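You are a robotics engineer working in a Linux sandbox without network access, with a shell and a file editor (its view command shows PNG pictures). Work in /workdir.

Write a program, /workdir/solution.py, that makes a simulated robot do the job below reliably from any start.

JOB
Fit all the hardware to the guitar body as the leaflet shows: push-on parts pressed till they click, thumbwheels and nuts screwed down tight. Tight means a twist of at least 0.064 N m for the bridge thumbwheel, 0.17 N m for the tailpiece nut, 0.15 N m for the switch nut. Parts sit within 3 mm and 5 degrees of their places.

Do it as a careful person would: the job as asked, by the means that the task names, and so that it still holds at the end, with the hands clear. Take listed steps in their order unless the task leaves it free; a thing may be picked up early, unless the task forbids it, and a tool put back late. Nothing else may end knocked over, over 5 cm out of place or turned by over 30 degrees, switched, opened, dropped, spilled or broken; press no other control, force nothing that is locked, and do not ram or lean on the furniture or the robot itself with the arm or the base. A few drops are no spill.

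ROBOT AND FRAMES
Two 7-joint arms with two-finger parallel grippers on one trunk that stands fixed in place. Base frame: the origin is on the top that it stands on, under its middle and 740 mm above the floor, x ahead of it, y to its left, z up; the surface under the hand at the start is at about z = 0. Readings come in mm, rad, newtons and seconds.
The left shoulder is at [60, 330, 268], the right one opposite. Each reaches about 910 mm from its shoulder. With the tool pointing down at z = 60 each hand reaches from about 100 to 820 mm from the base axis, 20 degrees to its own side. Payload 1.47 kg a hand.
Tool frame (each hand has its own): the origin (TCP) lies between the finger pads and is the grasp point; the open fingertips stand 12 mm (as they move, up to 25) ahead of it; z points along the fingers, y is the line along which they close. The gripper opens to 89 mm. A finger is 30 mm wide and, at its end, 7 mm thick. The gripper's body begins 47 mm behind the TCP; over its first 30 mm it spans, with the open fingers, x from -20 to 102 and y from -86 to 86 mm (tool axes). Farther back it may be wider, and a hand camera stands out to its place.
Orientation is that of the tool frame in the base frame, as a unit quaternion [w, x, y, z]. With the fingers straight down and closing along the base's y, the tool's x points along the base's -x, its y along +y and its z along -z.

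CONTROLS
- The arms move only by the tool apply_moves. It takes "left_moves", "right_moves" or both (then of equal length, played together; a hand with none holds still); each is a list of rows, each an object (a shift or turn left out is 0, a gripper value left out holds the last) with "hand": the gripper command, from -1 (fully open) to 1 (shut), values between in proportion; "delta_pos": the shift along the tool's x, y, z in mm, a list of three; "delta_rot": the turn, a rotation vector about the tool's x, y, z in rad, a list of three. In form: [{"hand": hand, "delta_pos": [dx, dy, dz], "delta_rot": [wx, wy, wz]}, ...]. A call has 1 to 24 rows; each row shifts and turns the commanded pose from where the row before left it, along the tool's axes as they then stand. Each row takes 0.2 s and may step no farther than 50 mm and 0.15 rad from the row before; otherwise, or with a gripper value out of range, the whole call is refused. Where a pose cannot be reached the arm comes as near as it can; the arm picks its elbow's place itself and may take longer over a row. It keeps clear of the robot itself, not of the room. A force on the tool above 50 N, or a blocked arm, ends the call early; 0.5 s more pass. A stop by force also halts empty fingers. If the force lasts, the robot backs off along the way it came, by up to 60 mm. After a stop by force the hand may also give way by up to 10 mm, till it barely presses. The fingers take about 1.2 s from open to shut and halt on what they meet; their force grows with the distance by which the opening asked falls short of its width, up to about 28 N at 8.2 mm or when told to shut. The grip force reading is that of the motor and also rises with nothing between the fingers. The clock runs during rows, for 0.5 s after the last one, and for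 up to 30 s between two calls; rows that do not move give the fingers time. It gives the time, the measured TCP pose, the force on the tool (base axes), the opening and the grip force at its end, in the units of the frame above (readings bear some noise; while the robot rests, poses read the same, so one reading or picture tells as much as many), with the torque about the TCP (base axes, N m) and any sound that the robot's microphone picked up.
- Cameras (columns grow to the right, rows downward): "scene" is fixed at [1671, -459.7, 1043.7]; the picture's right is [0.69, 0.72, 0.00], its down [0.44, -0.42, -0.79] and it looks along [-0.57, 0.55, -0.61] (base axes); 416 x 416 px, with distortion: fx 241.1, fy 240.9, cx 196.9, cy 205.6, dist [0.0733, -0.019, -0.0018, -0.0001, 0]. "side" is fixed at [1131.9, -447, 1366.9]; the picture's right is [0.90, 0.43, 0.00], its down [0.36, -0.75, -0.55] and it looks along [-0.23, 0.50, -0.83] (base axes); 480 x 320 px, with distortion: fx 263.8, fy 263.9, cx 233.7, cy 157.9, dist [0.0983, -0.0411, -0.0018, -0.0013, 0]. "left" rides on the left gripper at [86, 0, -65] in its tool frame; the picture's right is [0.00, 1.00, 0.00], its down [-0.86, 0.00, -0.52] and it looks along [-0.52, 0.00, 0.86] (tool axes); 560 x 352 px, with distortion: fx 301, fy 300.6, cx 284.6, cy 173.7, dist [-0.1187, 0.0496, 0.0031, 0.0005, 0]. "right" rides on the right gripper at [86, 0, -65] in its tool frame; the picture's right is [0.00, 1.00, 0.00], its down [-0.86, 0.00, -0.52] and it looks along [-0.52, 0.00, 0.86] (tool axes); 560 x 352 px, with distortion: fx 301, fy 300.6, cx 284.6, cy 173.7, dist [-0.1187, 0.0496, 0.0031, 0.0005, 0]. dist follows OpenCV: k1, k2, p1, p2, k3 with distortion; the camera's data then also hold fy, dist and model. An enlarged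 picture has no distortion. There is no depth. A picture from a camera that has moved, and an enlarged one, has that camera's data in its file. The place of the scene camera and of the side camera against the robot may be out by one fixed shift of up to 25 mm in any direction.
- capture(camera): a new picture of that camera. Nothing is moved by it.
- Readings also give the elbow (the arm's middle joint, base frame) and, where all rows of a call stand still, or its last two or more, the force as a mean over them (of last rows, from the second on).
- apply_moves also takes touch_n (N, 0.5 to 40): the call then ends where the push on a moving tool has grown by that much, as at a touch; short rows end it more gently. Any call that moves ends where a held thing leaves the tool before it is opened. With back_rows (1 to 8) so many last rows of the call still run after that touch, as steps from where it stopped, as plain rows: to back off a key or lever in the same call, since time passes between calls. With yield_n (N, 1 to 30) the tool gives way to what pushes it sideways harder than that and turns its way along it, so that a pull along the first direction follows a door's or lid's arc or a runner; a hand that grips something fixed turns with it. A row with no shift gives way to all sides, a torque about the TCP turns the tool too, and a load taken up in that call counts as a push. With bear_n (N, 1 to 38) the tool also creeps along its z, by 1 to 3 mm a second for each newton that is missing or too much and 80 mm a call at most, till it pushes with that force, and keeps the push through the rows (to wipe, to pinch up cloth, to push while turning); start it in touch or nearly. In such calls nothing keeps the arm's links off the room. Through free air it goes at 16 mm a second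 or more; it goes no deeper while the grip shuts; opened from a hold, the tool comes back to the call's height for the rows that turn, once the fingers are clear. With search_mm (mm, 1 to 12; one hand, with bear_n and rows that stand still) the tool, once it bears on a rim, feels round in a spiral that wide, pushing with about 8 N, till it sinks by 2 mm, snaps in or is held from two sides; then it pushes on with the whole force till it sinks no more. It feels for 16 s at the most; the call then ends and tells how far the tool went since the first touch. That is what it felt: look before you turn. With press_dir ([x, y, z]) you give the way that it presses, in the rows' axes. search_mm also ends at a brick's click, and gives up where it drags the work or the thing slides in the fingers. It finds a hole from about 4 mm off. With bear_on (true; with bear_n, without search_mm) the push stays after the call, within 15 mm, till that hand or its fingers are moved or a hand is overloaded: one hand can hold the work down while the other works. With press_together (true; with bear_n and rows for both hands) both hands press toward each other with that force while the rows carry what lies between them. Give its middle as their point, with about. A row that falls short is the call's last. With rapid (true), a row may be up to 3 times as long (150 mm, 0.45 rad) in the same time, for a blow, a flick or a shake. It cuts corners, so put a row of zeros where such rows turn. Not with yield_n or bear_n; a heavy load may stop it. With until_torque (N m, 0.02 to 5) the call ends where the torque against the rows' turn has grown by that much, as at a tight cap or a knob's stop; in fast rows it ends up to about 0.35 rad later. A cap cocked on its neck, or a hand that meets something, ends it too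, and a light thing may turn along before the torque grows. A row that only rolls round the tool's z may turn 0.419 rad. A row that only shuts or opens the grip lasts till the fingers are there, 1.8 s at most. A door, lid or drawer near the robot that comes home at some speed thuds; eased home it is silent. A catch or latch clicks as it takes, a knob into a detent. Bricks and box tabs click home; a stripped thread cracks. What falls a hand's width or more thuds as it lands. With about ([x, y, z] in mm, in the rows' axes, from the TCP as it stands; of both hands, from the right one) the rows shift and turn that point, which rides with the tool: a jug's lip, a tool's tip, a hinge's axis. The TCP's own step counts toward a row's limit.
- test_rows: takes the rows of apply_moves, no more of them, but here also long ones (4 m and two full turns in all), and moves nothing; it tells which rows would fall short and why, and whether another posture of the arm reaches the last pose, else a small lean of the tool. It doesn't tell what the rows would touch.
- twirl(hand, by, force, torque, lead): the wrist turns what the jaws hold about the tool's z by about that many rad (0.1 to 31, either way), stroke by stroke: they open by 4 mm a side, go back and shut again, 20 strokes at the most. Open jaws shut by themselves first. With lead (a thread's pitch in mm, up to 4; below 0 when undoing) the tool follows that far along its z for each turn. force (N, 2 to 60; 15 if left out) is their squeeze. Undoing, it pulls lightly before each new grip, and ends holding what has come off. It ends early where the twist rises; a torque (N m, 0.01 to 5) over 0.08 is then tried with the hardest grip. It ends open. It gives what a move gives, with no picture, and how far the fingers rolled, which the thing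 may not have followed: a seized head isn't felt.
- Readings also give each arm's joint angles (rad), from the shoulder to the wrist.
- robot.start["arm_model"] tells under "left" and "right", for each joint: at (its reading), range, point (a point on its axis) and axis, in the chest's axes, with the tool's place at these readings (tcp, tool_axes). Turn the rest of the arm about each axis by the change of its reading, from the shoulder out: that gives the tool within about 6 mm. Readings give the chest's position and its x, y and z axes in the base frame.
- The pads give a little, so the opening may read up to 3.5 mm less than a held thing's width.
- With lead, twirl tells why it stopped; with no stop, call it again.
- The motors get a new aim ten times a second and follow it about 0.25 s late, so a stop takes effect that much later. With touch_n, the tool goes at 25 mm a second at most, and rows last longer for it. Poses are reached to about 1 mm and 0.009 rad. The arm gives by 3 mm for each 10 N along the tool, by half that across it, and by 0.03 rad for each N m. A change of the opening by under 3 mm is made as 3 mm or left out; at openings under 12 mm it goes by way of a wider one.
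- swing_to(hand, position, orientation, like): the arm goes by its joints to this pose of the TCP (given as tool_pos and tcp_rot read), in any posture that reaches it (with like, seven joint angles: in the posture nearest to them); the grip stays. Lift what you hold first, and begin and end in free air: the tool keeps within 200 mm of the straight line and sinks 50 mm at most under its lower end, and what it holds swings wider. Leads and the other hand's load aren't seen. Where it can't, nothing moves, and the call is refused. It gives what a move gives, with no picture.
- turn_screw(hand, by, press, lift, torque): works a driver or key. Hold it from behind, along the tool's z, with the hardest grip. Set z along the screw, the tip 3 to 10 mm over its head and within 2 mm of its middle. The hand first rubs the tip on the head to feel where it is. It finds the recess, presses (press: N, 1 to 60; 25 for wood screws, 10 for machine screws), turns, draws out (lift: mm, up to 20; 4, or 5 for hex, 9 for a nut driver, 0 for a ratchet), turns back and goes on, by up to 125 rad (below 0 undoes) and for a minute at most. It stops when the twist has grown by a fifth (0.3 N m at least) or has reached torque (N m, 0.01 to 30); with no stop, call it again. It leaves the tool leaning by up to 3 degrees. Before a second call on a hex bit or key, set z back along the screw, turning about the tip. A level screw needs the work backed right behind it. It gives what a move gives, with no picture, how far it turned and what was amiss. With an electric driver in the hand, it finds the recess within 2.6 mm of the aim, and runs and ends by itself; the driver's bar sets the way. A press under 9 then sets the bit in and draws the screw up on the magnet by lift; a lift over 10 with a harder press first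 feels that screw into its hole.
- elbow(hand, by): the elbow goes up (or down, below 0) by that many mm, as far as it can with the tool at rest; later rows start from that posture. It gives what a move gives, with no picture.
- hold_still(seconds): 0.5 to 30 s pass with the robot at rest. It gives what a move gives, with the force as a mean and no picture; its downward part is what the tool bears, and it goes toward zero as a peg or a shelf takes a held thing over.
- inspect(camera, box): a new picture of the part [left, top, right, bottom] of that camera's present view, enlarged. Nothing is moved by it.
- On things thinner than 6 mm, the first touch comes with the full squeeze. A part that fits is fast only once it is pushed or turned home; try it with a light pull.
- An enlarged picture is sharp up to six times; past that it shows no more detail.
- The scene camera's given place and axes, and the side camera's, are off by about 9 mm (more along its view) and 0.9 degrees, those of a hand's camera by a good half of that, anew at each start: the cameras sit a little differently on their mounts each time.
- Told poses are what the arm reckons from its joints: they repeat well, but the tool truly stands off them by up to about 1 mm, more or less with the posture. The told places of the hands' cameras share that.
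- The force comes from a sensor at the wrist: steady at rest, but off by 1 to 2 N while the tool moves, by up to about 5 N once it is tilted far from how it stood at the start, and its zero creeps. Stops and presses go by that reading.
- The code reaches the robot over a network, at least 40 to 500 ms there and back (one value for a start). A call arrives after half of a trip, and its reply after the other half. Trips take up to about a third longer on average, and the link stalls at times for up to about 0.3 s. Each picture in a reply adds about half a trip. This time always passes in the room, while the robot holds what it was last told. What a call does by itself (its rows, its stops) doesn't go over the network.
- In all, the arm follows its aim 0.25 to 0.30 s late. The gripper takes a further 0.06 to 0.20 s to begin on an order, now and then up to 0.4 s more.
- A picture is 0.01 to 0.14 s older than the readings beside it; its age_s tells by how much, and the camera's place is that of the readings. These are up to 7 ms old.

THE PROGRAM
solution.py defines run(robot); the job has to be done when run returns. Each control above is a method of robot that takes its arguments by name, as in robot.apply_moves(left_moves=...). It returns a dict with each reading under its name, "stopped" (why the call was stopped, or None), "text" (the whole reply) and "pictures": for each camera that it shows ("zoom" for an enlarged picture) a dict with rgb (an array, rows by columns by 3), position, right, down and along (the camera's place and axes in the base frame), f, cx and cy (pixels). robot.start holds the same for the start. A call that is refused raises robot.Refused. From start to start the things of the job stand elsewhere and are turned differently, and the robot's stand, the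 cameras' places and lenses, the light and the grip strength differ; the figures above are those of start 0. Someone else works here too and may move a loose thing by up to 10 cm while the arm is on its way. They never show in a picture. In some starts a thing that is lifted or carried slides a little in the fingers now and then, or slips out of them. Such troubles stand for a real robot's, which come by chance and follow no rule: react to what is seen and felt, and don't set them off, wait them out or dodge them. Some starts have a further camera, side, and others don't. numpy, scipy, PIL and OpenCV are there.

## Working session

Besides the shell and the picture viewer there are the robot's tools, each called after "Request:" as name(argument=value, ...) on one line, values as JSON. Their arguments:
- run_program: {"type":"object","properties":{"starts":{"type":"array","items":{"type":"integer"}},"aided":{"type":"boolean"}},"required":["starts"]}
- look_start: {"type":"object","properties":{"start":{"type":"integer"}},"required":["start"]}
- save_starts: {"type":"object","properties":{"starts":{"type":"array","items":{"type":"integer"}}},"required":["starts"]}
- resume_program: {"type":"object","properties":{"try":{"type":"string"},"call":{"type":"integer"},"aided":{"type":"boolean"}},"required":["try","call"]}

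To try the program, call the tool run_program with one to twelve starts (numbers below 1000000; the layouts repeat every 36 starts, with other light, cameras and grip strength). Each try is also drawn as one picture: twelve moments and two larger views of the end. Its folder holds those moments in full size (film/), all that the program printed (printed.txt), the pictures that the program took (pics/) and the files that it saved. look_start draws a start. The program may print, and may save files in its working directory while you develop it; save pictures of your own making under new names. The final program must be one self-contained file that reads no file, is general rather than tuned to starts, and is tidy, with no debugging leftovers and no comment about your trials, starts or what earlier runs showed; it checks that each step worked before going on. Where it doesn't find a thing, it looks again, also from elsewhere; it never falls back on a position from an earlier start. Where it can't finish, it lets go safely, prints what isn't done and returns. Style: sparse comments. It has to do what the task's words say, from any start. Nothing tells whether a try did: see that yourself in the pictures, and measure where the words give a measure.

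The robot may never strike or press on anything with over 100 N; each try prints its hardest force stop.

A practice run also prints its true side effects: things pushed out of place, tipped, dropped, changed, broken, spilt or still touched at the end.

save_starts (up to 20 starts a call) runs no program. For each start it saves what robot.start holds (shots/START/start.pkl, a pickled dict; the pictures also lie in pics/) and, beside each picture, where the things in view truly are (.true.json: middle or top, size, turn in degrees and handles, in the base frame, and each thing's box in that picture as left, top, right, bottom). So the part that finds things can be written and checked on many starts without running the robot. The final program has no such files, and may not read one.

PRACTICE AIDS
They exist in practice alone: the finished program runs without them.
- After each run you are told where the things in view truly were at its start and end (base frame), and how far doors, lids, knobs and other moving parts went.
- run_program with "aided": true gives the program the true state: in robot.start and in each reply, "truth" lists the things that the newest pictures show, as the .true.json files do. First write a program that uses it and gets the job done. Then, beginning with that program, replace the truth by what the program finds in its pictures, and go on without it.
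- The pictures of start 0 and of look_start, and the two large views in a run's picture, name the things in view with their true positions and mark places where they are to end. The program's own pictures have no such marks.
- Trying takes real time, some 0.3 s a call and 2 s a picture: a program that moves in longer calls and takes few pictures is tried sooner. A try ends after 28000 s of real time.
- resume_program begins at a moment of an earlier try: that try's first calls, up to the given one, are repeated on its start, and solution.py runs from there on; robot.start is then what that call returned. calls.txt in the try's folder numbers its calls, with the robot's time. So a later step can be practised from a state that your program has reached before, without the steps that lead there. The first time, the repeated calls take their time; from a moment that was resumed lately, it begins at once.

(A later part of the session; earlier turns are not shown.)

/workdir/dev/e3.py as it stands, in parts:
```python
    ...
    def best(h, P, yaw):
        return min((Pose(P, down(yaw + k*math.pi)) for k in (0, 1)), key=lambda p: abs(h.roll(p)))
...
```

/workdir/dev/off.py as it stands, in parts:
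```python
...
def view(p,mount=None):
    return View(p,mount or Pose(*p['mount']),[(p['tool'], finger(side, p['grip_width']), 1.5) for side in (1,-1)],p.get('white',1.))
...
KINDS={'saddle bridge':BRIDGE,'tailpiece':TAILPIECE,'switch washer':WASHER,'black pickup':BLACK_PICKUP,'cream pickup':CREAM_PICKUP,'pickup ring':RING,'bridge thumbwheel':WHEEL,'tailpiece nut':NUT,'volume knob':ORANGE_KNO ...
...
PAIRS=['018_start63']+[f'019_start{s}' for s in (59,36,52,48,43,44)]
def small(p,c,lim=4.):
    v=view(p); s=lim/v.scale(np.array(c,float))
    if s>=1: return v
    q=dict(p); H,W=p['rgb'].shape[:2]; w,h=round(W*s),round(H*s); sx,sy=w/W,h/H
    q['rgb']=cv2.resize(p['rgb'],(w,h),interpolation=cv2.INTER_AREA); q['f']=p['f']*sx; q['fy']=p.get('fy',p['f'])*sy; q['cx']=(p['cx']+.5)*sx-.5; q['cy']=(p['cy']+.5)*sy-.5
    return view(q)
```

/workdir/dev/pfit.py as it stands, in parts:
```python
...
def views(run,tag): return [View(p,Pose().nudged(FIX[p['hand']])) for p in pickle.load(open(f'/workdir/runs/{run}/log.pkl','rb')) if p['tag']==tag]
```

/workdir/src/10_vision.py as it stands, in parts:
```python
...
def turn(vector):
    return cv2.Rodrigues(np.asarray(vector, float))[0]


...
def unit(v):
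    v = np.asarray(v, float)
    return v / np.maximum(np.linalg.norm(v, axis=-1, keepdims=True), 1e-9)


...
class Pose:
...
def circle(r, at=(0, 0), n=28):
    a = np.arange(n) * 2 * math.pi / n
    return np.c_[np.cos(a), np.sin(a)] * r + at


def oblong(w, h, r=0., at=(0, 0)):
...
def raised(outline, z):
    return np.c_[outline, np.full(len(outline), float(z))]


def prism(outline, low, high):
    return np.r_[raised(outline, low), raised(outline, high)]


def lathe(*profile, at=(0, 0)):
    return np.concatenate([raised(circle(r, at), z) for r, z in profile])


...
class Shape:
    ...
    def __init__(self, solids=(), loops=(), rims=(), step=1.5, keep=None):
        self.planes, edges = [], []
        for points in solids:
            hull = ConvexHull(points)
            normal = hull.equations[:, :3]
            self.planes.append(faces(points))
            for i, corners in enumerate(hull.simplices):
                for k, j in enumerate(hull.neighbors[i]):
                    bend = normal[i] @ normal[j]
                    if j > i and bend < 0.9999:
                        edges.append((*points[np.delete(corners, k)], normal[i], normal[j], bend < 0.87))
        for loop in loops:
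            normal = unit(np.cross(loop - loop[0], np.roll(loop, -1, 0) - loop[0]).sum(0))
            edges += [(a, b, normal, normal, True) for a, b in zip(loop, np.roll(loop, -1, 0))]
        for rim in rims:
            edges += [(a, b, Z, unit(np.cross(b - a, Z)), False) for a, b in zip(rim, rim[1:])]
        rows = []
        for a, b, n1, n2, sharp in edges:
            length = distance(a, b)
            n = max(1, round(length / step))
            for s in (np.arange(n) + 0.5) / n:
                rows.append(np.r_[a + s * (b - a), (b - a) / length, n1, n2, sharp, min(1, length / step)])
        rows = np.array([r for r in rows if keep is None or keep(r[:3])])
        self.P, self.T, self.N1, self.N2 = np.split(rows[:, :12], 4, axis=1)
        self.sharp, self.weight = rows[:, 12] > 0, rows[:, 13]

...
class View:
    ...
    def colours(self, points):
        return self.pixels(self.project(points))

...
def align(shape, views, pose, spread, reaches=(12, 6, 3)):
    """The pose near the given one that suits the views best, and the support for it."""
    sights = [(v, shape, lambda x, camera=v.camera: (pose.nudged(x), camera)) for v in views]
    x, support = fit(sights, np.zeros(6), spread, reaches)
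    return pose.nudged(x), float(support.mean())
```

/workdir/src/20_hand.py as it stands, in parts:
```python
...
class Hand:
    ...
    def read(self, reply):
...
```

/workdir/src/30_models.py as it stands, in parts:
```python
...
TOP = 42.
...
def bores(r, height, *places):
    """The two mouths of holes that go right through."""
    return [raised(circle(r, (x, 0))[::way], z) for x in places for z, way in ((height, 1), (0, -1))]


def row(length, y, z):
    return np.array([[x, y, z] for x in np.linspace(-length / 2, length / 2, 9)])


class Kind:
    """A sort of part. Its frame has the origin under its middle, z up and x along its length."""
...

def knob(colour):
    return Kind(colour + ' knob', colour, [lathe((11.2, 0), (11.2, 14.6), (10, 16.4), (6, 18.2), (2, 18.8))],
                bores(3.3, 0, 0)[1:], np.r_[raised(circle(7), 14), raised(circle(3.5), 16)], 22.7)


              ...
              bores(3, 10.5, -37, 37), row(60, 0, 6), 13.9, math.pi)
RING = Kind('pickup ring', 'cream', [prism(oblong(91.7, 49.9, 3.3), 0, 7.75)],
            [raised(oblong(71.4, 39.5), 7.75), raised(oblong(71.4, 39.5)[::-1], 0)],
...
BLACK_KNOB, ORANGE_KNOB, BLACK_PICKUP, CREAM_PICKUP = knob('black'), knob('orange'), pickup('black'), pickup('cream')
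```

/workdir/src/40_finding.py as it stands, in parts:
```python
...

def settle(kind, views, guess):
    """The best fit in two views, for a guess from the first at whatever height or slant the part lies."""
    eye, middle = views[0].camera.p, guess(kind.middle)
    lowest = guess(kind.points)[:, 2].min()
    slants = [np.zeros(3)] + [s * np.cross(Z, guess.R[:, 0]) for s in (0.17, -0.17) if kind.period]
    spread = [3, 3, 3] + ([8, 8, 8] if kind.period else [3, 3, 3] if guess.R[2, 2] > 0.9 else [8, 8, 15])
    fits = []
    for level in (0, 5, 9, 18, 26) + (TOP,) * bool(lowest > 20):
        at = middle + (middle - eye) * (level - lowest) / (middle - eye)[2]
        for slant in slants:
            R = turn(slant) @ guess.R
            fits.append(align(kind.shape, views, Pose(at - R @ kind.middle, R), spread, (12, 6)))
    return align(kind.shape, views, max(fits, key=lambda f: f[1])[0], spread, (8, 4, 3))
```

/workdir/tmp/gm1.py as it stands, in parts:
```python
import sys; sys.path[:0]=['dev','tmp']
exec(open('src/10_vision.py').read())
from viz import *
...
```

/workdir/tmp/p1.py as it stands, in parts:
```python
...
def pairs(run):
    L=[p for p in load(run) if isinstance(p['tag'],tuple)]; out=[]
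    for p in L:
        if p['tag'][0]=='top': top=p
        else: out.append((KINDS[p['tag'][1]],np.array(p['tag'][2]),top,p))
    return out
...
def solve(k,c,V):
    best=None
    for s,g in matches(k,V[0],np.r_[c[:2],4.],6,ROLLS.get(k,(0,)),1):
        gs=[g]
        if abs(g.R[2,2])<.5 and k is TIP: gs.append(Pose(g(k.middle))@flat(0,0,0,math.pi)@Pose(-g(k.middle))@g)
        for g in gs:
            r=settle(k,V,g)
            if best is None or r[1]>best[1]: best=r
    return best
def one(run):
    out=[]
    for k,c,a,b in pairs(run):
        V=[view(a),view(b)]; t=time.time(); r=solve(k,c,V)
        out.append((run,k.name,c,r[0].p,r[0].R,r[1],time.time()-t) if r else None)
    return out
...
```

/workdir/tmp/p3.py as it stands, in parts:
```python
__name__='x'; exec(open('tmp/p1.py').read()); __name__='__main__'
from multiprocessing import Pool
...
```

View /workdir/tmp/a.png

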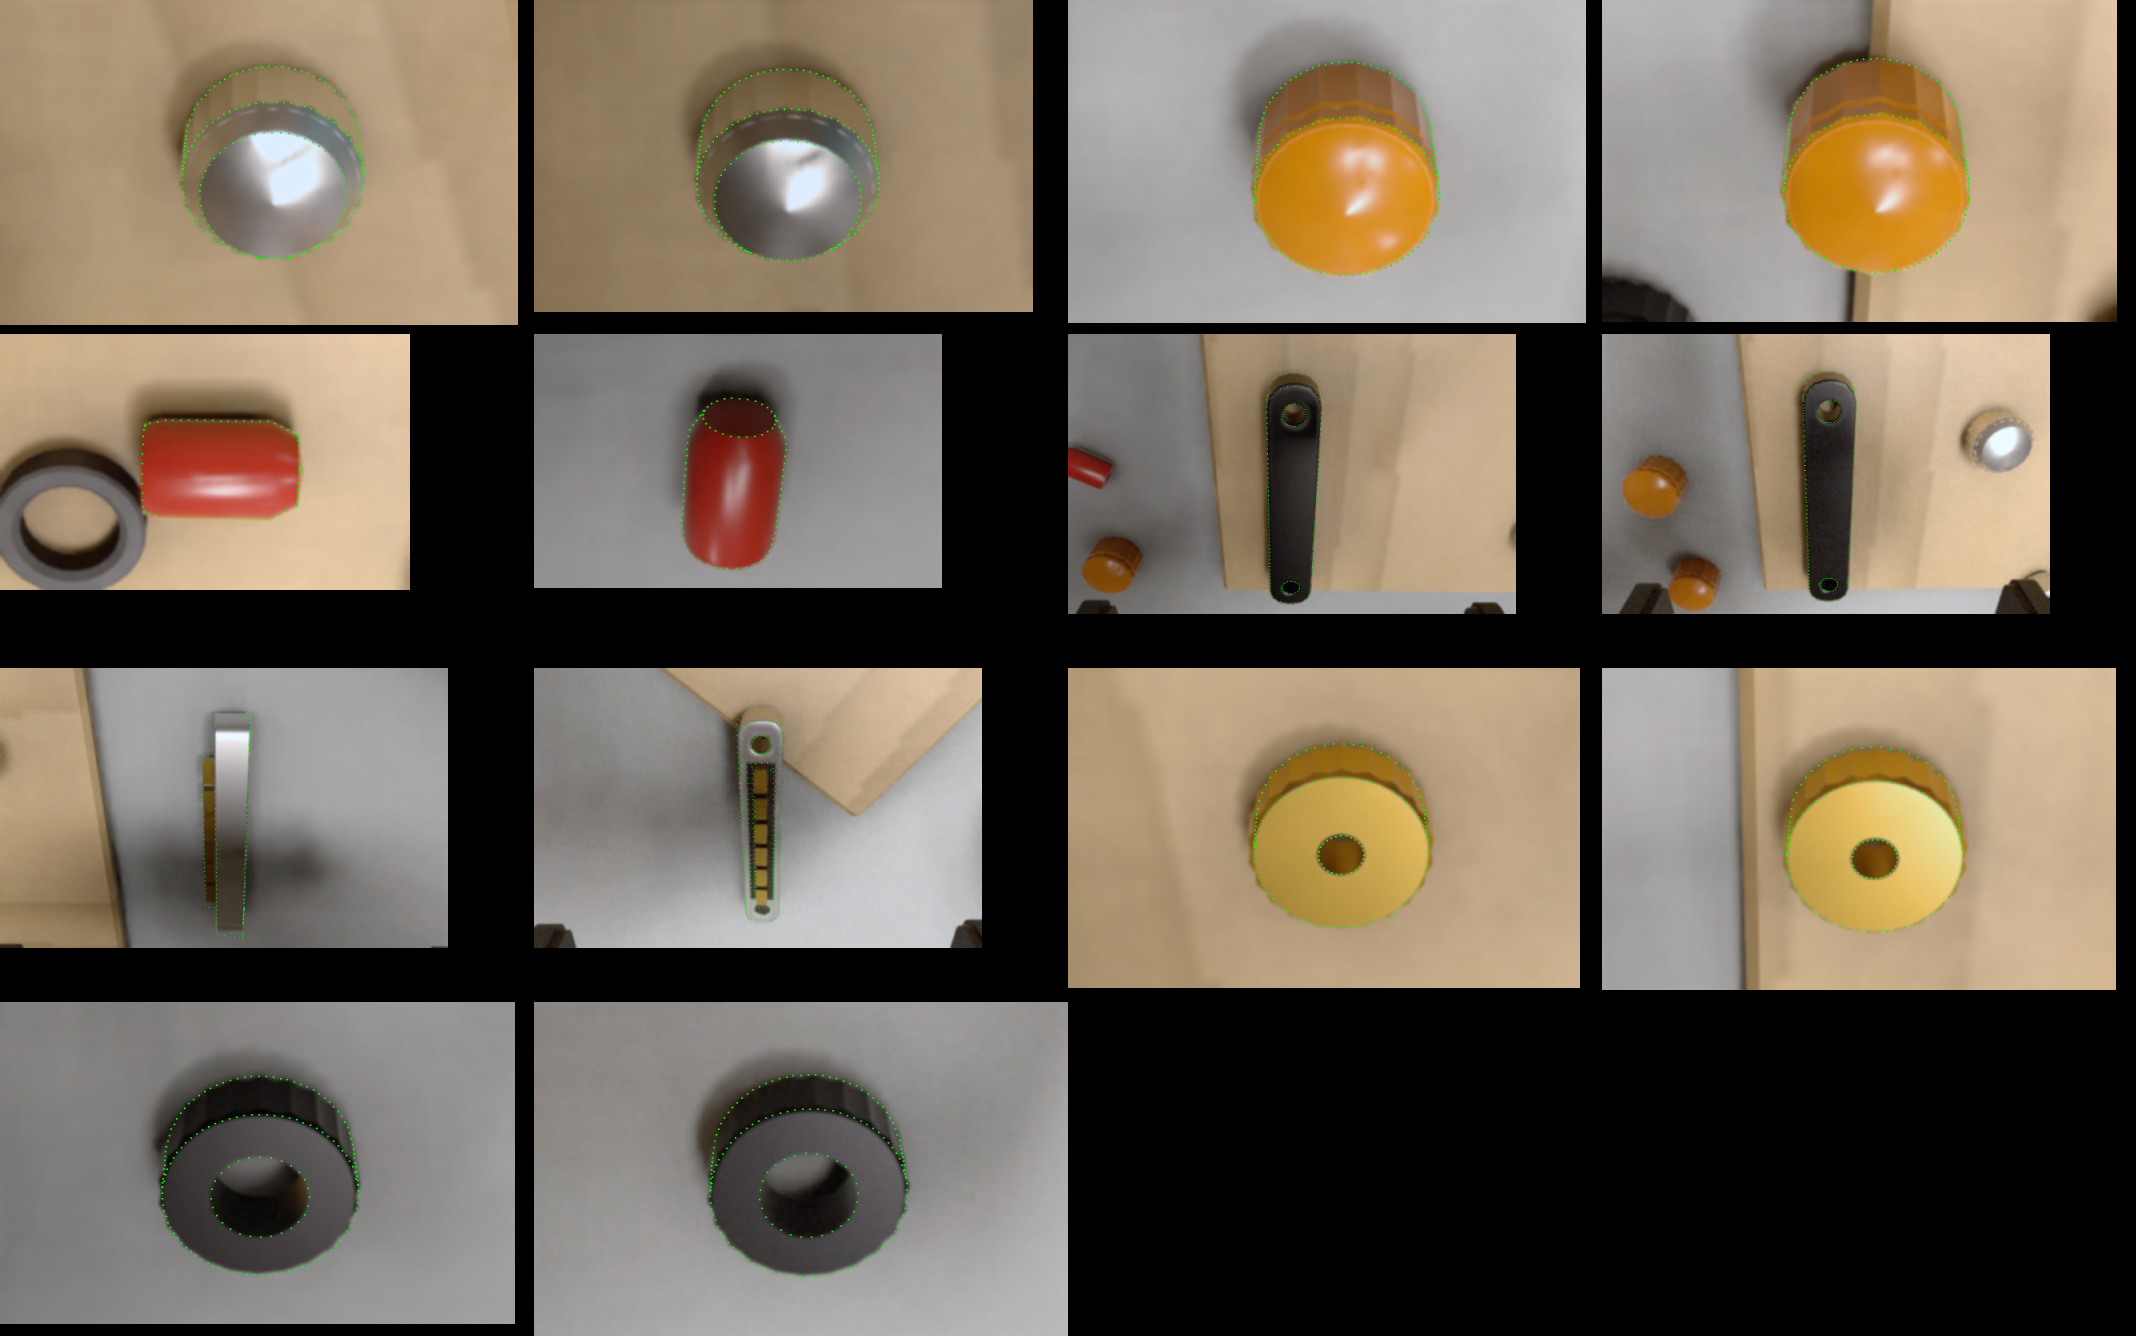

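```bash
cd /workdir && python3 - <<'E'
s=open('src/30_models.py').read()
a=s.index("def knob(colour)")
s=s[:a]+'''def rim(r, z):
    return raised(circle(r + 0.01), z + 0.01)


def knob(colour):
    return Kind(colour + ' knob', colour, [lathe((11.25, 0), (11.25, 14.9), (0.3, 18.8))],
                [rim(11.25, 14.9), rim(3.3, 0)[::-1]], np.r_[rim(7.5, 13), rim(4, 15)], 22.7)


def pickup(colour):
    bobbins = [prism(oblong(70, 18.7, 9.35, (0, y)), 21, 27.3) for y in (9.5, -9.5)]
    poles = [raised(circle(2.55, (x, y), 8), 27.4) for x in range(-25, 26, 10) for y in (9.45, -9.45)]
    return Kind(colour + ' pickup', colour, [prism(oblong(68, 36), 0, 21)] + bobbins, poles,
                np.concatenate([row(50, y, 27) for y in (-15.5, -3.5, 3.5, 15.5)]), 38.1, math.pi)


WHEEL = Kind('thumbwheel', 'brass', [lathe((11.2, 0), (10.75, 7.9))], bores(2.8, 7.9, 0), rim(7, 7.7), 22.9)
NUT = Kind('tailpiece nut', 'chrome', [lathe((11.25, 0), (11.25, 10.2), (8.95, 13.7), (0.3, 16))],
           [rim(8.95, 13.7), rim(3.3, 0)[::-1]], np.r_[rim(7, 13), rim(4, 14)], 22.2)
COLLAR = Kind('switch nut', 'black', [lathe((12.05, 0), (12.05, 9))], bores(6.05, 9, 0), rim(9, 8.7), 24.4)
WASHER = Kind('switch washer', 'cream', [lathe((17.4, 0), (17.4, 2))], bores(6.1, 2, 0), rim(13, 2), 34.8)
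TIP = Kind('switch tip', 'red', [lathe((5.6, 0), (6.1, 2.9), (6.1, 15.8), (4.45, 19), (0.3, 19.4))],
           [rim(2.4, 0)[::-1]], np.r_[rim(2.5, 7), rim(2.5, 13)], 12.2)
HOLDER = Kind('holder', 'black', [lathe((9.9, 0), (9.9, 4.3))], bores(6.5, 4.3, 0), rim(8.2, 4), 20.)
TAILPIECE = Kind('tailpiece', 'black', [prism(oblong(103.6, 19, 8.3), 0, 13.3)], bores(4.05, 13.3, -41, 41),
                 row(64, 0, 12), 18.7, math.pi)
BRIDGE = Kind('bridge', 'chrome', [prism(oblong(89.3, 13.6, 5.3), 0, 10.2), prism(oblong(60.3, 6.5), 10.2, 14.6)],
              bores(3.1, 10.2, -37, 37) + [raised(oblong(61, 9.3), 10.21)], row(60, 0, 6), 13.9, math.pi)
'''+s[s.index("RING = Kind"):]
open('src/30_models.py','w').write(s)
s=open('src/10_vision.py').read()
s=s.replace("edges.append((*points[np.delete(corners, k)], normal[i], normal[j], bend < 0.87))","edges.append((*points[np.delete(corners, k)], normal[i], normal[j], bend < 0.87, 1))")
s=s.replace("edges += [(a, b, normal, normal, True) for","weight = 2 if np.ptp(loop, axis=0).max() < 20 else 1\n            edges += [(a, b, normal, normal, True, weight) for")
s=s.replace("unit(np.cross(b - a, Z)), False) for","unit(np.cross(b - a, Z)), False, 1) for")
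s=s.replace("for a, b, n1, n2, sharp in edges:","for a, b, n1, n2, sharp, weight in edges:")
s=s.replace("sharp, min(1, length / step)])","sharp, weight * min(1, length / step)])")
open('src/10_vision.py','w').write(s)
s=open('src/40_finding.py').read()
s=s[:s.index("def settle(")]+'''def settle(kind, views, guess):
    """The best fit in two views, for a guess from the first, whatever the part lies or leans on."""
    eye, middle = views[0].camera.p, guess(kind.middle)
    upright = guess.R[2, 2] > 0.9
    turns = [(level, np.zeros(3)) for level in (0, 8, 18, 26, TOP)]
    if kind.period:
        along = guess.R[:, 0]
        turns += [(0, way * axis) for way in (1, -1) for axis in
                  [0.18 * along] + [slant * np.cross(Z, along) for slant in (0.09, 0.18, 0.27)]]
    elif not upright:
        turns += [(level, math.pi * Z) for level, _ in turns]
    spread = [3, 3, 2] + ([6, 6, 6] if kind.period else [1, 1, 0] if upright else [5, 5, 15])
    fits = []
    for level, spin in turns:
        R = turn(spin) @ guess.R
        z = level - ((kind.points - kind.middle) @ R[2]).min()
        at = eye + (middle - eye) * (z - eye[2]) / (middle - eye)[2]
        fits.append(align(kind.shape, views, Pose(at - R @ kind.middle, R), spread, (12, 6, 3)))
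    return max(fits, key=lambda f: f[1])
'''
open('src/40_finding.py','w').write(s)
s=open('tmp/p1.py').read()
a=s.index("        gs=[g]"); b=s.index("    return best")
s=s[:a]+"        r=settle(k,V,g)\n        if best is None or r[1]>best[1]: best=r\n"+s[b:]
s=s.replace("V=[view(a),view(b)]","V=[small(a,c),small(b,c)]")
open('tmp/p1.py','w').write(s)
E
export OMP_NUM_THREADS=1 OPENBLAS_NUM_THREADS=1; python3 tmp/p1.py
cat > tmp/p4.py <<'E'
__name__='x'; exec(open('tmp/p1.py').read()); __name__='__main__'
from multiprocessing import Pool
G1=[WHEEL,NUT,COLLAR,BLACK_KNOB,HOLDER]
def one(run):
    out=[]
    for k,c,a,b in pairs(run):
        V=[small(a,c),small(b,c)]; sup={}
        for q in (G1 if k in G1+[ORANGE_KNOB] else [TAILPIECE,BRIDGE] if k in (TAILPIECE,BRIDGE) else [])+[k]:
            r=solve(q,c,V); sup[q.name]=r[1] if r else 0
        col=[np.median(v.colours(r[0](k.skin)),0)/np.median(v.rgb[::4,::4].mean(2)) for v in V]
        out.append((k.name,sup,np.array([[m.mean(),m[1]/m[0],m[2]/m[0]] for m in col])))
    return out
import __main__; 
R=[x for run in PAIRS for x in one(run)]
for k in KINDS.values():
    a=[r for r in R if r[0]==k.name]
    if not a: continue
    c=np.array([r[2] for r in a])
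    print(f'{k.name:14s} top',c[:,0].min(0),c[:,0].max(0),'slant',c[:,1].min(0),c[:,1].max(0),{n[:10]:round(min(r[1][k.name]-r[1][n] for r in a),2) for n in a[0][1] if n!=k.name})
E
python3 tmp/p4.py
```

```text
bridge         7 err [ 0.23  0.07 -0.08] [0.67 0.58 2.48] [1.05 0.86 5.55] sup [0.63 0.72 0.74] tilt [ 6.9  86.83] t=0.29
tailpiece      7 err [ 0.13 -0.22 -1.49] [0.62 0.88 0.66] [0.88 1.52 2.77] sup [0.8  0.83 0.91] tilt [ 1.15 14.1 ] t=0.11
switch washer  7 err [ 0.34 -0.59  0.6 ] [0.45 0.5  0.5 ] [0.98 1.21 1.37] sup [0.89 0.9  0.93] tilt [0.67 0.85] t=0.04
black pickup   7 err [ 0.23 -0.33 -0.17] [0.5  0.72 0.39] [1.22 1.9  1.04] sup [0.8  0.84 0.85] tilt [ 0.4  10.09] t=0.18
cream pickup   7 err [ 0.08 -0.49 -0.25] [0.28 0.67 0.29] [0.69 2.03 0.67] sup [0.79 0.81 0.83] tilt [0.53 0.83] t=0.18
pickup ring    14 err [ 0.07 -0.34 -0.54] [0.5  0.61 0.49] [1.34 1.77 1.47] sup [0.89 0.95 0.96] tilt [ 0.33 12.86] t=0.14
thumbwheel     14 err [ 0.43 -0.58  0.06] [0.52 0.59 0.49] [1.11 1.42 1.24] sup [0.71 0.9  0.92] tilt [0.5  1.15] t=0.03
tailpiece nut  14 err [ 0.37 -0.55  0.11] [0.47 0.49 0.61] [1.05 1.24 1.64] sup [0.63 0.73 0.79] tilt [0.52 0.89] t=0.04
orange knob    14 err [ 0.44 -0.67  0.74] [0.56 0.71 0.43] [1.13 1.79 1.53] sup [0.8  0.84 0.89] tilt [0.4 2.6] t=0.04
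black knob     14 err [ 0.39 -0.68  0.75] [0.4  0.66 0.51] [0.95 1.58 1.77] sup [0.73 0.83 0.88] tilt [0.59 2.08] t=0.04
switch nut     6 err [ 0.39 -0.19 -0.4 ] [0.45 0.84 0.5 ] [1.01 1.38 0.95] sup [0.79 0.84 0.87] tilt [1.39 1.71] t=0.03
switch tip     10 err [-0.15 -0.7   0.2 ] [0.9  0.83 1.58] [1.58 1.74 2.98] sup [0.59 0.78 0.9 ] tilt [89.45 89.96] t=0.09
0
bridge         top [0.52 0.75 0.23] [2.13 1.11 1.23] slant [0.28 0.63 0.08] [1.07 0.89 0.76] {'tailpiece': 0.17}
tailpiece      top [0.39 0.96 0.98] [0.53 0.99 1.03] slant [0.1  0.71 0.69] [0.26 0.92 0.88] {'bridge': 0.23}
switch washer  top [1.36 0.92 0.82] [1.42 1.11 1.08] slant [1.3  0.9  0.75] [1.39 0.92 0.77] {}
black pickup   top [0.45 0.91 0.91] [0.98 0.97 0.97] slant [0.12 0.75 0.62] [0.72 0.93 0.9 ] {}
cream pickup   top [1.37 0.91 0.78] [1.44 0.96 0.85] slant [1.26 0.91 0.76] [1.47 0.92 0.78] {}
pickup ring    top [1.33 0.96 0.94] [1.88 1.12 1.16] slant [1.44 0.95 0.92] [1.88 1.06 1.08] {}
thumbwheel     top [1.19 0.93 0.54] [1.59 1.14 1.24] slant [0.65 0.72 0.18] [1.26 0.77 0.29] {'tailpiece ': 0.38, 'switch nut': 0.38, 'black knob': 0.19, 'holder': 0.45}
tailpiece nut  top [0.93 0.96 0.96] [1.07 0.99 1.01] slant [0.84 0.9  0.86] [0.99 0.97 0.94] {'thumbwheel': 0.13, 'switch nut': 0.18, 'black knob': -0.04, 'holder': 0.2}
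orange knob    top [0.66 0.54 0.02] [0.73 0.58 0.13] slant [0.71 0.53 0.03] [0.81 0.56 0.09] {'thumbwheel': 0.21, 'tailpiece ': 0.37, 'switch nut': 0.43, 'black knob': 0.0, 'holder': 0.46}
black knob     top [0.15 0.77 0.66] [0.2  0.85 0.8 ] slant [0.14 0.76 0.63] [0.24 0.85 0.75] {'thumbwheel': 0.13, 'tailpiece ': 0.3, 'switch nut': 0.38, 'holder': 0.37}
switch nut     top [0.33 0.91 0.92] [0.6  0.97 1.03] slant [0.17 0.86 0.77] [0.43 0.93 0.97] {'thumbwheel': 0.36, 'tailpiece ': 0.42, 'black knob': 0.2, 'holder': 0.46}
switch tip     top [0.45 0.19 0.14] [0.72 0.45 0.42] slant [0.31 0.14 0.06] [0.69 0.26 0.21] {}
```

```bash
cd /workdir; ls; ls src dev tmp runs 2>/dev/null | head -150; cat src/10_vision.py
```

```text
__pycache__
dev
mk.sh
pics
runs
shots
show.py
solution.py
src
start0
tmp
dev:
base0.py
e1.py
e2.py
e3.py
e4.py
e5.py
geo.py
off.py
pfit.py
spy.py
viz.py

runs:
003_start3
004_start0
005_start0
006_start0
007_start0
008_start0
009_start0
010_start0
011_start0
012_start0
013_start0
014_start0
014_start1
014_start13
014_start14
014_start2
014_start22
014_start23
014_start27
014_start3
014_start4
014_start5
014_start9
015_start2
016_start14
017_start108
017_start13
017_start22
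017_start27
017_start4
017_start65
017_start9
018_start63
019_start36
019_start43
019_start44
019_start48
019_start52
019_start59

src:
10_vision.py
20_hand.py
30_models.py
40_finding.py

tmp:
a.png
b.png
boot.npy
boot.py
c1.py
c2.py
c3.py
c4.py
c5.py
c6.py
c7.py
c8.py
cal1.pkl
cal2.pkl
f1.py
f2.pkl
f2.py
f3.py
g0.py
g1.py
gm0.py
gm1.pkl
gm1.py
lf.py
m0.png
m1.png
m2.png
mont.py
ortho.py
p1.pkl
p1.py
p2.py
p3.py
p4.py
pm.py
pm2.py
pm3.py
q.py
s1.py
s2.py
starts.py
t.py
v1.py
v2.py
v3.py
v4.py
v5.py
import math

import cv2
import numpy as np
from scipy import ndimage
from scipy.interpolate import CubicSpline
from scipy.optimize import least_squares
from scipy.spatial import ConvexHull
from scipy.spatial.transform import Rotation

X, Y, Z = np.eye(3)


# ---------------------------------------------------------------- geometry

def turn(vector):
    return cv2.Rodrigues(np.asarray(vector, float))[0]


def turn_vector(R):
    return Rotation.from_matrix(R).as_rotvec()


def unit(v):
    v = np.asarray(v, float)
    return v / np.maximum(np.linalg.norm(v, axis=-1, keepdims=True), 1e-9)


def wrap(angle, period=2 * math.pi):
    return (angle + period / 2) % period - period / 2


def heading(v):
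    return math.atan2(v[1], v[0])


def distance(a, b):
    return float(np.linalg.norm(np.subtract(a, b)))


class Pose:
    def __init__(self, p=(0, 0, 0), R=np.eye(3)):
        self.p, self.R = np.array(p, float), np.array(R, float)

    def __call__(self, points):
        return np.asarray(points, float) @ self.R.T + self.p

    def __matmul__(self, other):
        return Pose(self(other.p), self.R @ other.R)

    def inverse(self):
        return Pose(-self.p @ self.R, self.R.T)

    def shifted(self, by):
        return Pose(self.p + by, self.R)

    def nudged(self, x):
        """Shifted by x[:3] mm and turned by x[3:] hundredths of a radian."""
        return Pose(self.p + x[:3], turn(np.asarray(x[3:6]) / 100) @ self.R)


def flat(x, y, z=0., yaw=0.):
    return Pose([x, y, z], turn(yaw * Z))


def circle(r, at=(0, 0), n=28):
    a = np.arange(n) * 2 * math.pi / n
    return np.c_[np.cos(a), np.sin(a)] * r + at


def oblong(w, h, r=0., at=(0, 0)):
    corners = np.array([[1, 1], [-1, 1], [-1, -1], [1, -1]]) * [w / 2 - r, h / 2 - r]
    if not r:
        return corners + at
    a = np.linspace(0, math.pi / 2, 6) + np.arange(4)[:, None] * math.pi / 2
    points = (corners[:, None] + r * np.stack([np.cos(a), np.sin(a)], -1)).reshape(-1, 2)
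    return points[np.linalg.norm(points - np.roll(points, 1, 0), axis=1) > 1e-6] + at


def curve(knots, n, closed=True):
    knots = np.reshape(knots, (-1, 2)).astype(float)
    if closed:
        knots = np.r_[knots, knots[:1]]
    s = np.r_[0, np.cumsum(np.linalg.norm(np.diff(knots, axis=0), axis=1))]
    spline = CubicSpline(s, knots, bc_type='periodic' if closed else 'natural')
    return spline(np.linspace(0, s[-1], n, endpoint=not closed))


def raised(outline, z):
    return np.c_[outline, np.full(len(outline), float(z))]


def prism(outline, low, high):
    return np.r_[raised(outline, low), raised(outline, high)]


def lathe(*profile, at=(0, 0)):
    return np.concatenate([raised(circle(r, at), z) for r, z in profile])


def faces(points):
    return np.unique(ConvexHull(points).equations.round(6), axis=0)


def hidden(points, eye, planes, margin=-0.05):
    """Whether the convex body with these planes stands between the points and the eye."""
    start = points @ planes[:, :3].T + planes[:, 3] - margin
    slope = (eye - points) @ planes[:, :3].T
    t = -start / np.where(np.abs(slope) < 1e-9, 1e-9, slope)
    return np.where(slope < 0, t, 0).max(1).clip(0) < np.where(slope >= 0, t, 1).min(1).clip(None, 1)


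class Shape:
    """The edges of convex solids and of lines drawn on faces, as points with tangents."""

    def __init__(self, solids=(), loops=(), rims=(), step=1.5, keep=None):
        self.planes, edges = [], []
        for points in solids:
            hull = ConvexHull(points)
            normal = hull.equations[:, :3]
            self.planes.append(faces(points))
            for i, corners in enumerate(hull.simplices):
                for k, j in enumerate(hull.neighbors[i]):
                    bend = normal[i] @ normal[j]
                    if j > i and bend < 0.9999:
                        edges.append((*points[np.delete(corners, k)], normal[i], normal[j], bend < 0.87, 1))
        for loop in loops:
            normal = unit(np.cross(loop - loop[0], np.roll(loop, -1, 0) - loop[0]).sum(0))
            weight = 2 if np.ptp(loop, axis=0).max() < 20 else 1
            edges += [(a, b, normal, normal, True, weight) for a, b in zip(loop, np.roll(loop, -1, 0))]
        for rim in rims:
            edges += [(a, b, Z, unit(np.cross(b - a, Z)), False, 1) for a, b in zip(rim, rim[1:])]
        rows = []
        for a, b, n1, n2, sharp, weight in edges:
            length = distance(a, b)
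            n = max(1, round(length / step))
            for s in (np.arange(n) + 0.5) / n:
                rows.append(np.r_[a + s * (b - a), (b - a) / length, n1, n2, sharp, weight * min(1, length / step)])
        rows = np.array([r for r in rows if keep is None or keep(r[:3])])
        self.P, self.T, self.N1, self.N2 = np.split(rows[:, :12], 4, axis=1)
        self.sharp, self.weight = rows[:, 12] > 0, rows[:, 13]

    def visible(self, eye):
        f1, f2 = (((eye - self.P) * n).sum(1) > 0 for n in (self.N1, self.N2))
        index = np.flatnonzero(np.where(self.sharp, f1 | f2, f1 ^ f2))
        for planes in self.planes:
            index = index[~hidden(self.P[index], eye, planes)]
        return index


# ---------------------------------------------------------------- pictures

class View:
    """A picture; `mount` is the camera's true pose in the frame that the robot tells for it."""

    def __init__(self, picture, mount=Pose(), covers=(), white=1.):
        u, _, vt = np.linalg.svd(np.array([picture[k] for k in ('right', 'down', 'along')], float).T)
        self.told = Pose(picture['position'], u @ vt)
        self.camera = self.told @ mount
        self.rgb = cv2.GaussianBlur((picture['rgb'] / white).astype(np.float32), (0, 0), 0.8)
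        self.f = np.array([picture['f'], picture.get('fy', picture['f'])])
        self.c = np.array([picture['cx'], picture['cy']])
        self.k = np.array(picture.get('dist', np.zeros(5)), float)
        self.size = np.array(self.rgb.shape[1::-1])
        self.covers = list(covers)

    def project(self, points, camera=None):
        camera = camera or self.camera
        d = (np.asarray(points, float) - camera.p) @ camera.R
        xy = d[..., :2] / np.maximum(d[..., 2:], 1.)
        if self.k.any():
            x, y = np.moveaxis(xy.clip(-2, 2), -1, 0)
            k1, k2, p1, p2, k3 = self.k
            r2 = x * x + y * y
            g = 1 + r2 * (k1 + r2 * (k2 + r2 * k3))
            xy = np.stack([x * g + 2 * p1 * x * y + p2 * (r2 + 2 * x * x),
                           y * g + p1 * (r2 + 2 * y * y) + 2 * p2 * x * y], -1)
        return xy * self.f + self.c

    def on_level(self, uv, z):
        uv = np.asarray(uv, float)
        K = np.array([[self.f[0], 0, self.c[0]], [0, self.f[1], self.c[1]], [0, 0, 1]])
        xy = cv2.undistortPoints(uv.reshape(-1, 1, 2), K, self.k).reshape(uv.shape)
        ray = np.concatenate([xy, np.ones_like(xy[..., :1])], -1) @ np.linalg.inv(self.camera.R)
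        return self.camera.p + ray * (z - self.camera.p[2]) / ray[..., 2:]

    def pixels(self, uv, image=None):
        image = self.rgb if image is None else image
        grid = np.asarray(uv, np.float32).reshape(len(uv), -1, 2)
        values = cv2.remap(image, grid, None, cv2.INTER_LINEAR, borderMode=cv2.BORDER_REPLICATE)
        return values.reshape(np.shape(uv)[:-1] + image.shape[2:])

    def colours(self, points):
        return self.pixels(self.project(points))

    def shows(self, points, border=3):
        uv = self.project(points)
        ok = ((uv > border) & (uv < self.size - 1 - border)).all(-1)
        for pose, planes, margin in self.covers:
            back = pose.inverse()
            ok[ok] = ~hidden(back(points[ok]), back(self.camera.p), planes, margin)
        return ok

    def scale(self, point):
        """Pixels to the millimetre at that point."""
        return self.f[0] / max(20., (point - self.camera.p) @ self.camera.R[:, 2])


def edge_peaks(view, uv, normal, reach):
    """Offsets and strengths of the colour edges that cross each normal within `reach` pixels."""
    steps = np.arange(-reach - 2, reach + 3)
    along = normal[:, ::-1] * [1, -1]
    line = uv[:, None] + steps[:, None] * normal[:, None]
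    profile = sum(view.pixels(line + s * along[:, None]) for s in (-1.5, 0, 1.5)) / 3
    g = np.linalg.norm(profile[:, 2:] - profile[:, :-2], axis=2) / np.sqrt(profile[:, 1:-1].mean(2) / 100 + 0.25)
    a, b, c = g[:, :-2], g[:, 1:-1], g[:, 2:]
    peak = (b > a) & (b >= c)
    offset = steps[2:-2] + np.where(peak, 0.5 * (a - c) / np.minimum(a - 2 * b + c, -1e-6), 0)
    return offset, peak * b ** 2 / (b ** 2 + 64) * np.sqrt(b / (b.max(1, keepdims=True) + 1e-6))


def fit(sights, x0, spread, reaches):
    """Moves the parameters x till modelled edges lie on the pictures' edges.

    A sight is (view, shape, place), where place(x) gives the poses of the shape and of the
    camera. Returns x and, for each sight, the share of its edges that the picture bears out."""
    x, free = np.array(x0, float), np.flatnonzero(spread)
    prior = 1 / np.asarray(spread, float)[free] ** 2
    support = np.zeros(len(sights))
    for reach in reaches:
        blocks = []
        for number, (view, shape, place) in enumerate(sights):
            pose, view.camera = place(x)
            index = shape.visible(pose.inverse()(view.camera.p))
            index = index[view.shows(pose(shape.P[index]))]
            if len(index) < 5:
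                continue
            P = shape.P[index]
            uv = view.project(pose(P))
            normal = unit(view.project(pose(P + 0.1 * shape.T[index])) - uv)[:, ::-1] * [1, -1]
            J = np.zeros((len(P), len(free)))
            for column, i in enumerate(free):
                moved, camera = place(x + 0.01 * (np.arange(len(x)) == i))
                J[:, column] = ((view.project(moved(P), camera) - uv) * normal).sum(1) / 0.01
            blocks.append((J, *edge_peaks(view, uv, normal, reach), shape.weight[index], np.full(len(P), number)))
        if not blocks:
            break
        J, offset, strength, weight, owner = (np.concatenate(b) for b in zip(*blocks))
        dx = np.zeros(len(free))
        for sigma in np.geomspace(reach / 2, max(0.8, reach / 6), 6):
            w = strength * np.exp(-0.5 * ((offset - (J @ dx)[:, None]) / sigma) ** 2)
            total = w.sum(1)
            target = (w * offset).sum(1) / (total + 1e-12)
            w = weight * total / (total + 0.15) / (sigma ** 2 + 1)
            dx = np.linalg.solve(J.T @ (w[:, None] * J) + np.diag(prior),
                                 J.T @ (w * target) - prior * (x - x0)[free])
        x[free] += dx
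        borne = (strength * np.exp(-0.5 * ((offset - (J @ dx)[:, None]) / 1.5) ** 2)).max(1)
        support = np.bincount(owner, weight * borne, len(sights)) / (np.bincount(owner, weight, len(sights)) + 1)
    for view, _, place in sights:
        view.camera = place(x)[1]
    return x, support


def align(shape, views, pose, spread, reaches=(12, 6, 3)):
    """The pose near the given one that suits the views best, and the support for it."""
    sights = [(v, shape, lambda x, camera=v.camera: (pose.nudged(x), camera)) for v in views]
    x, support = fit(sights, np.zeros(6), spread, reaches)
    return pose.nudged(x), float(support.mean())
```

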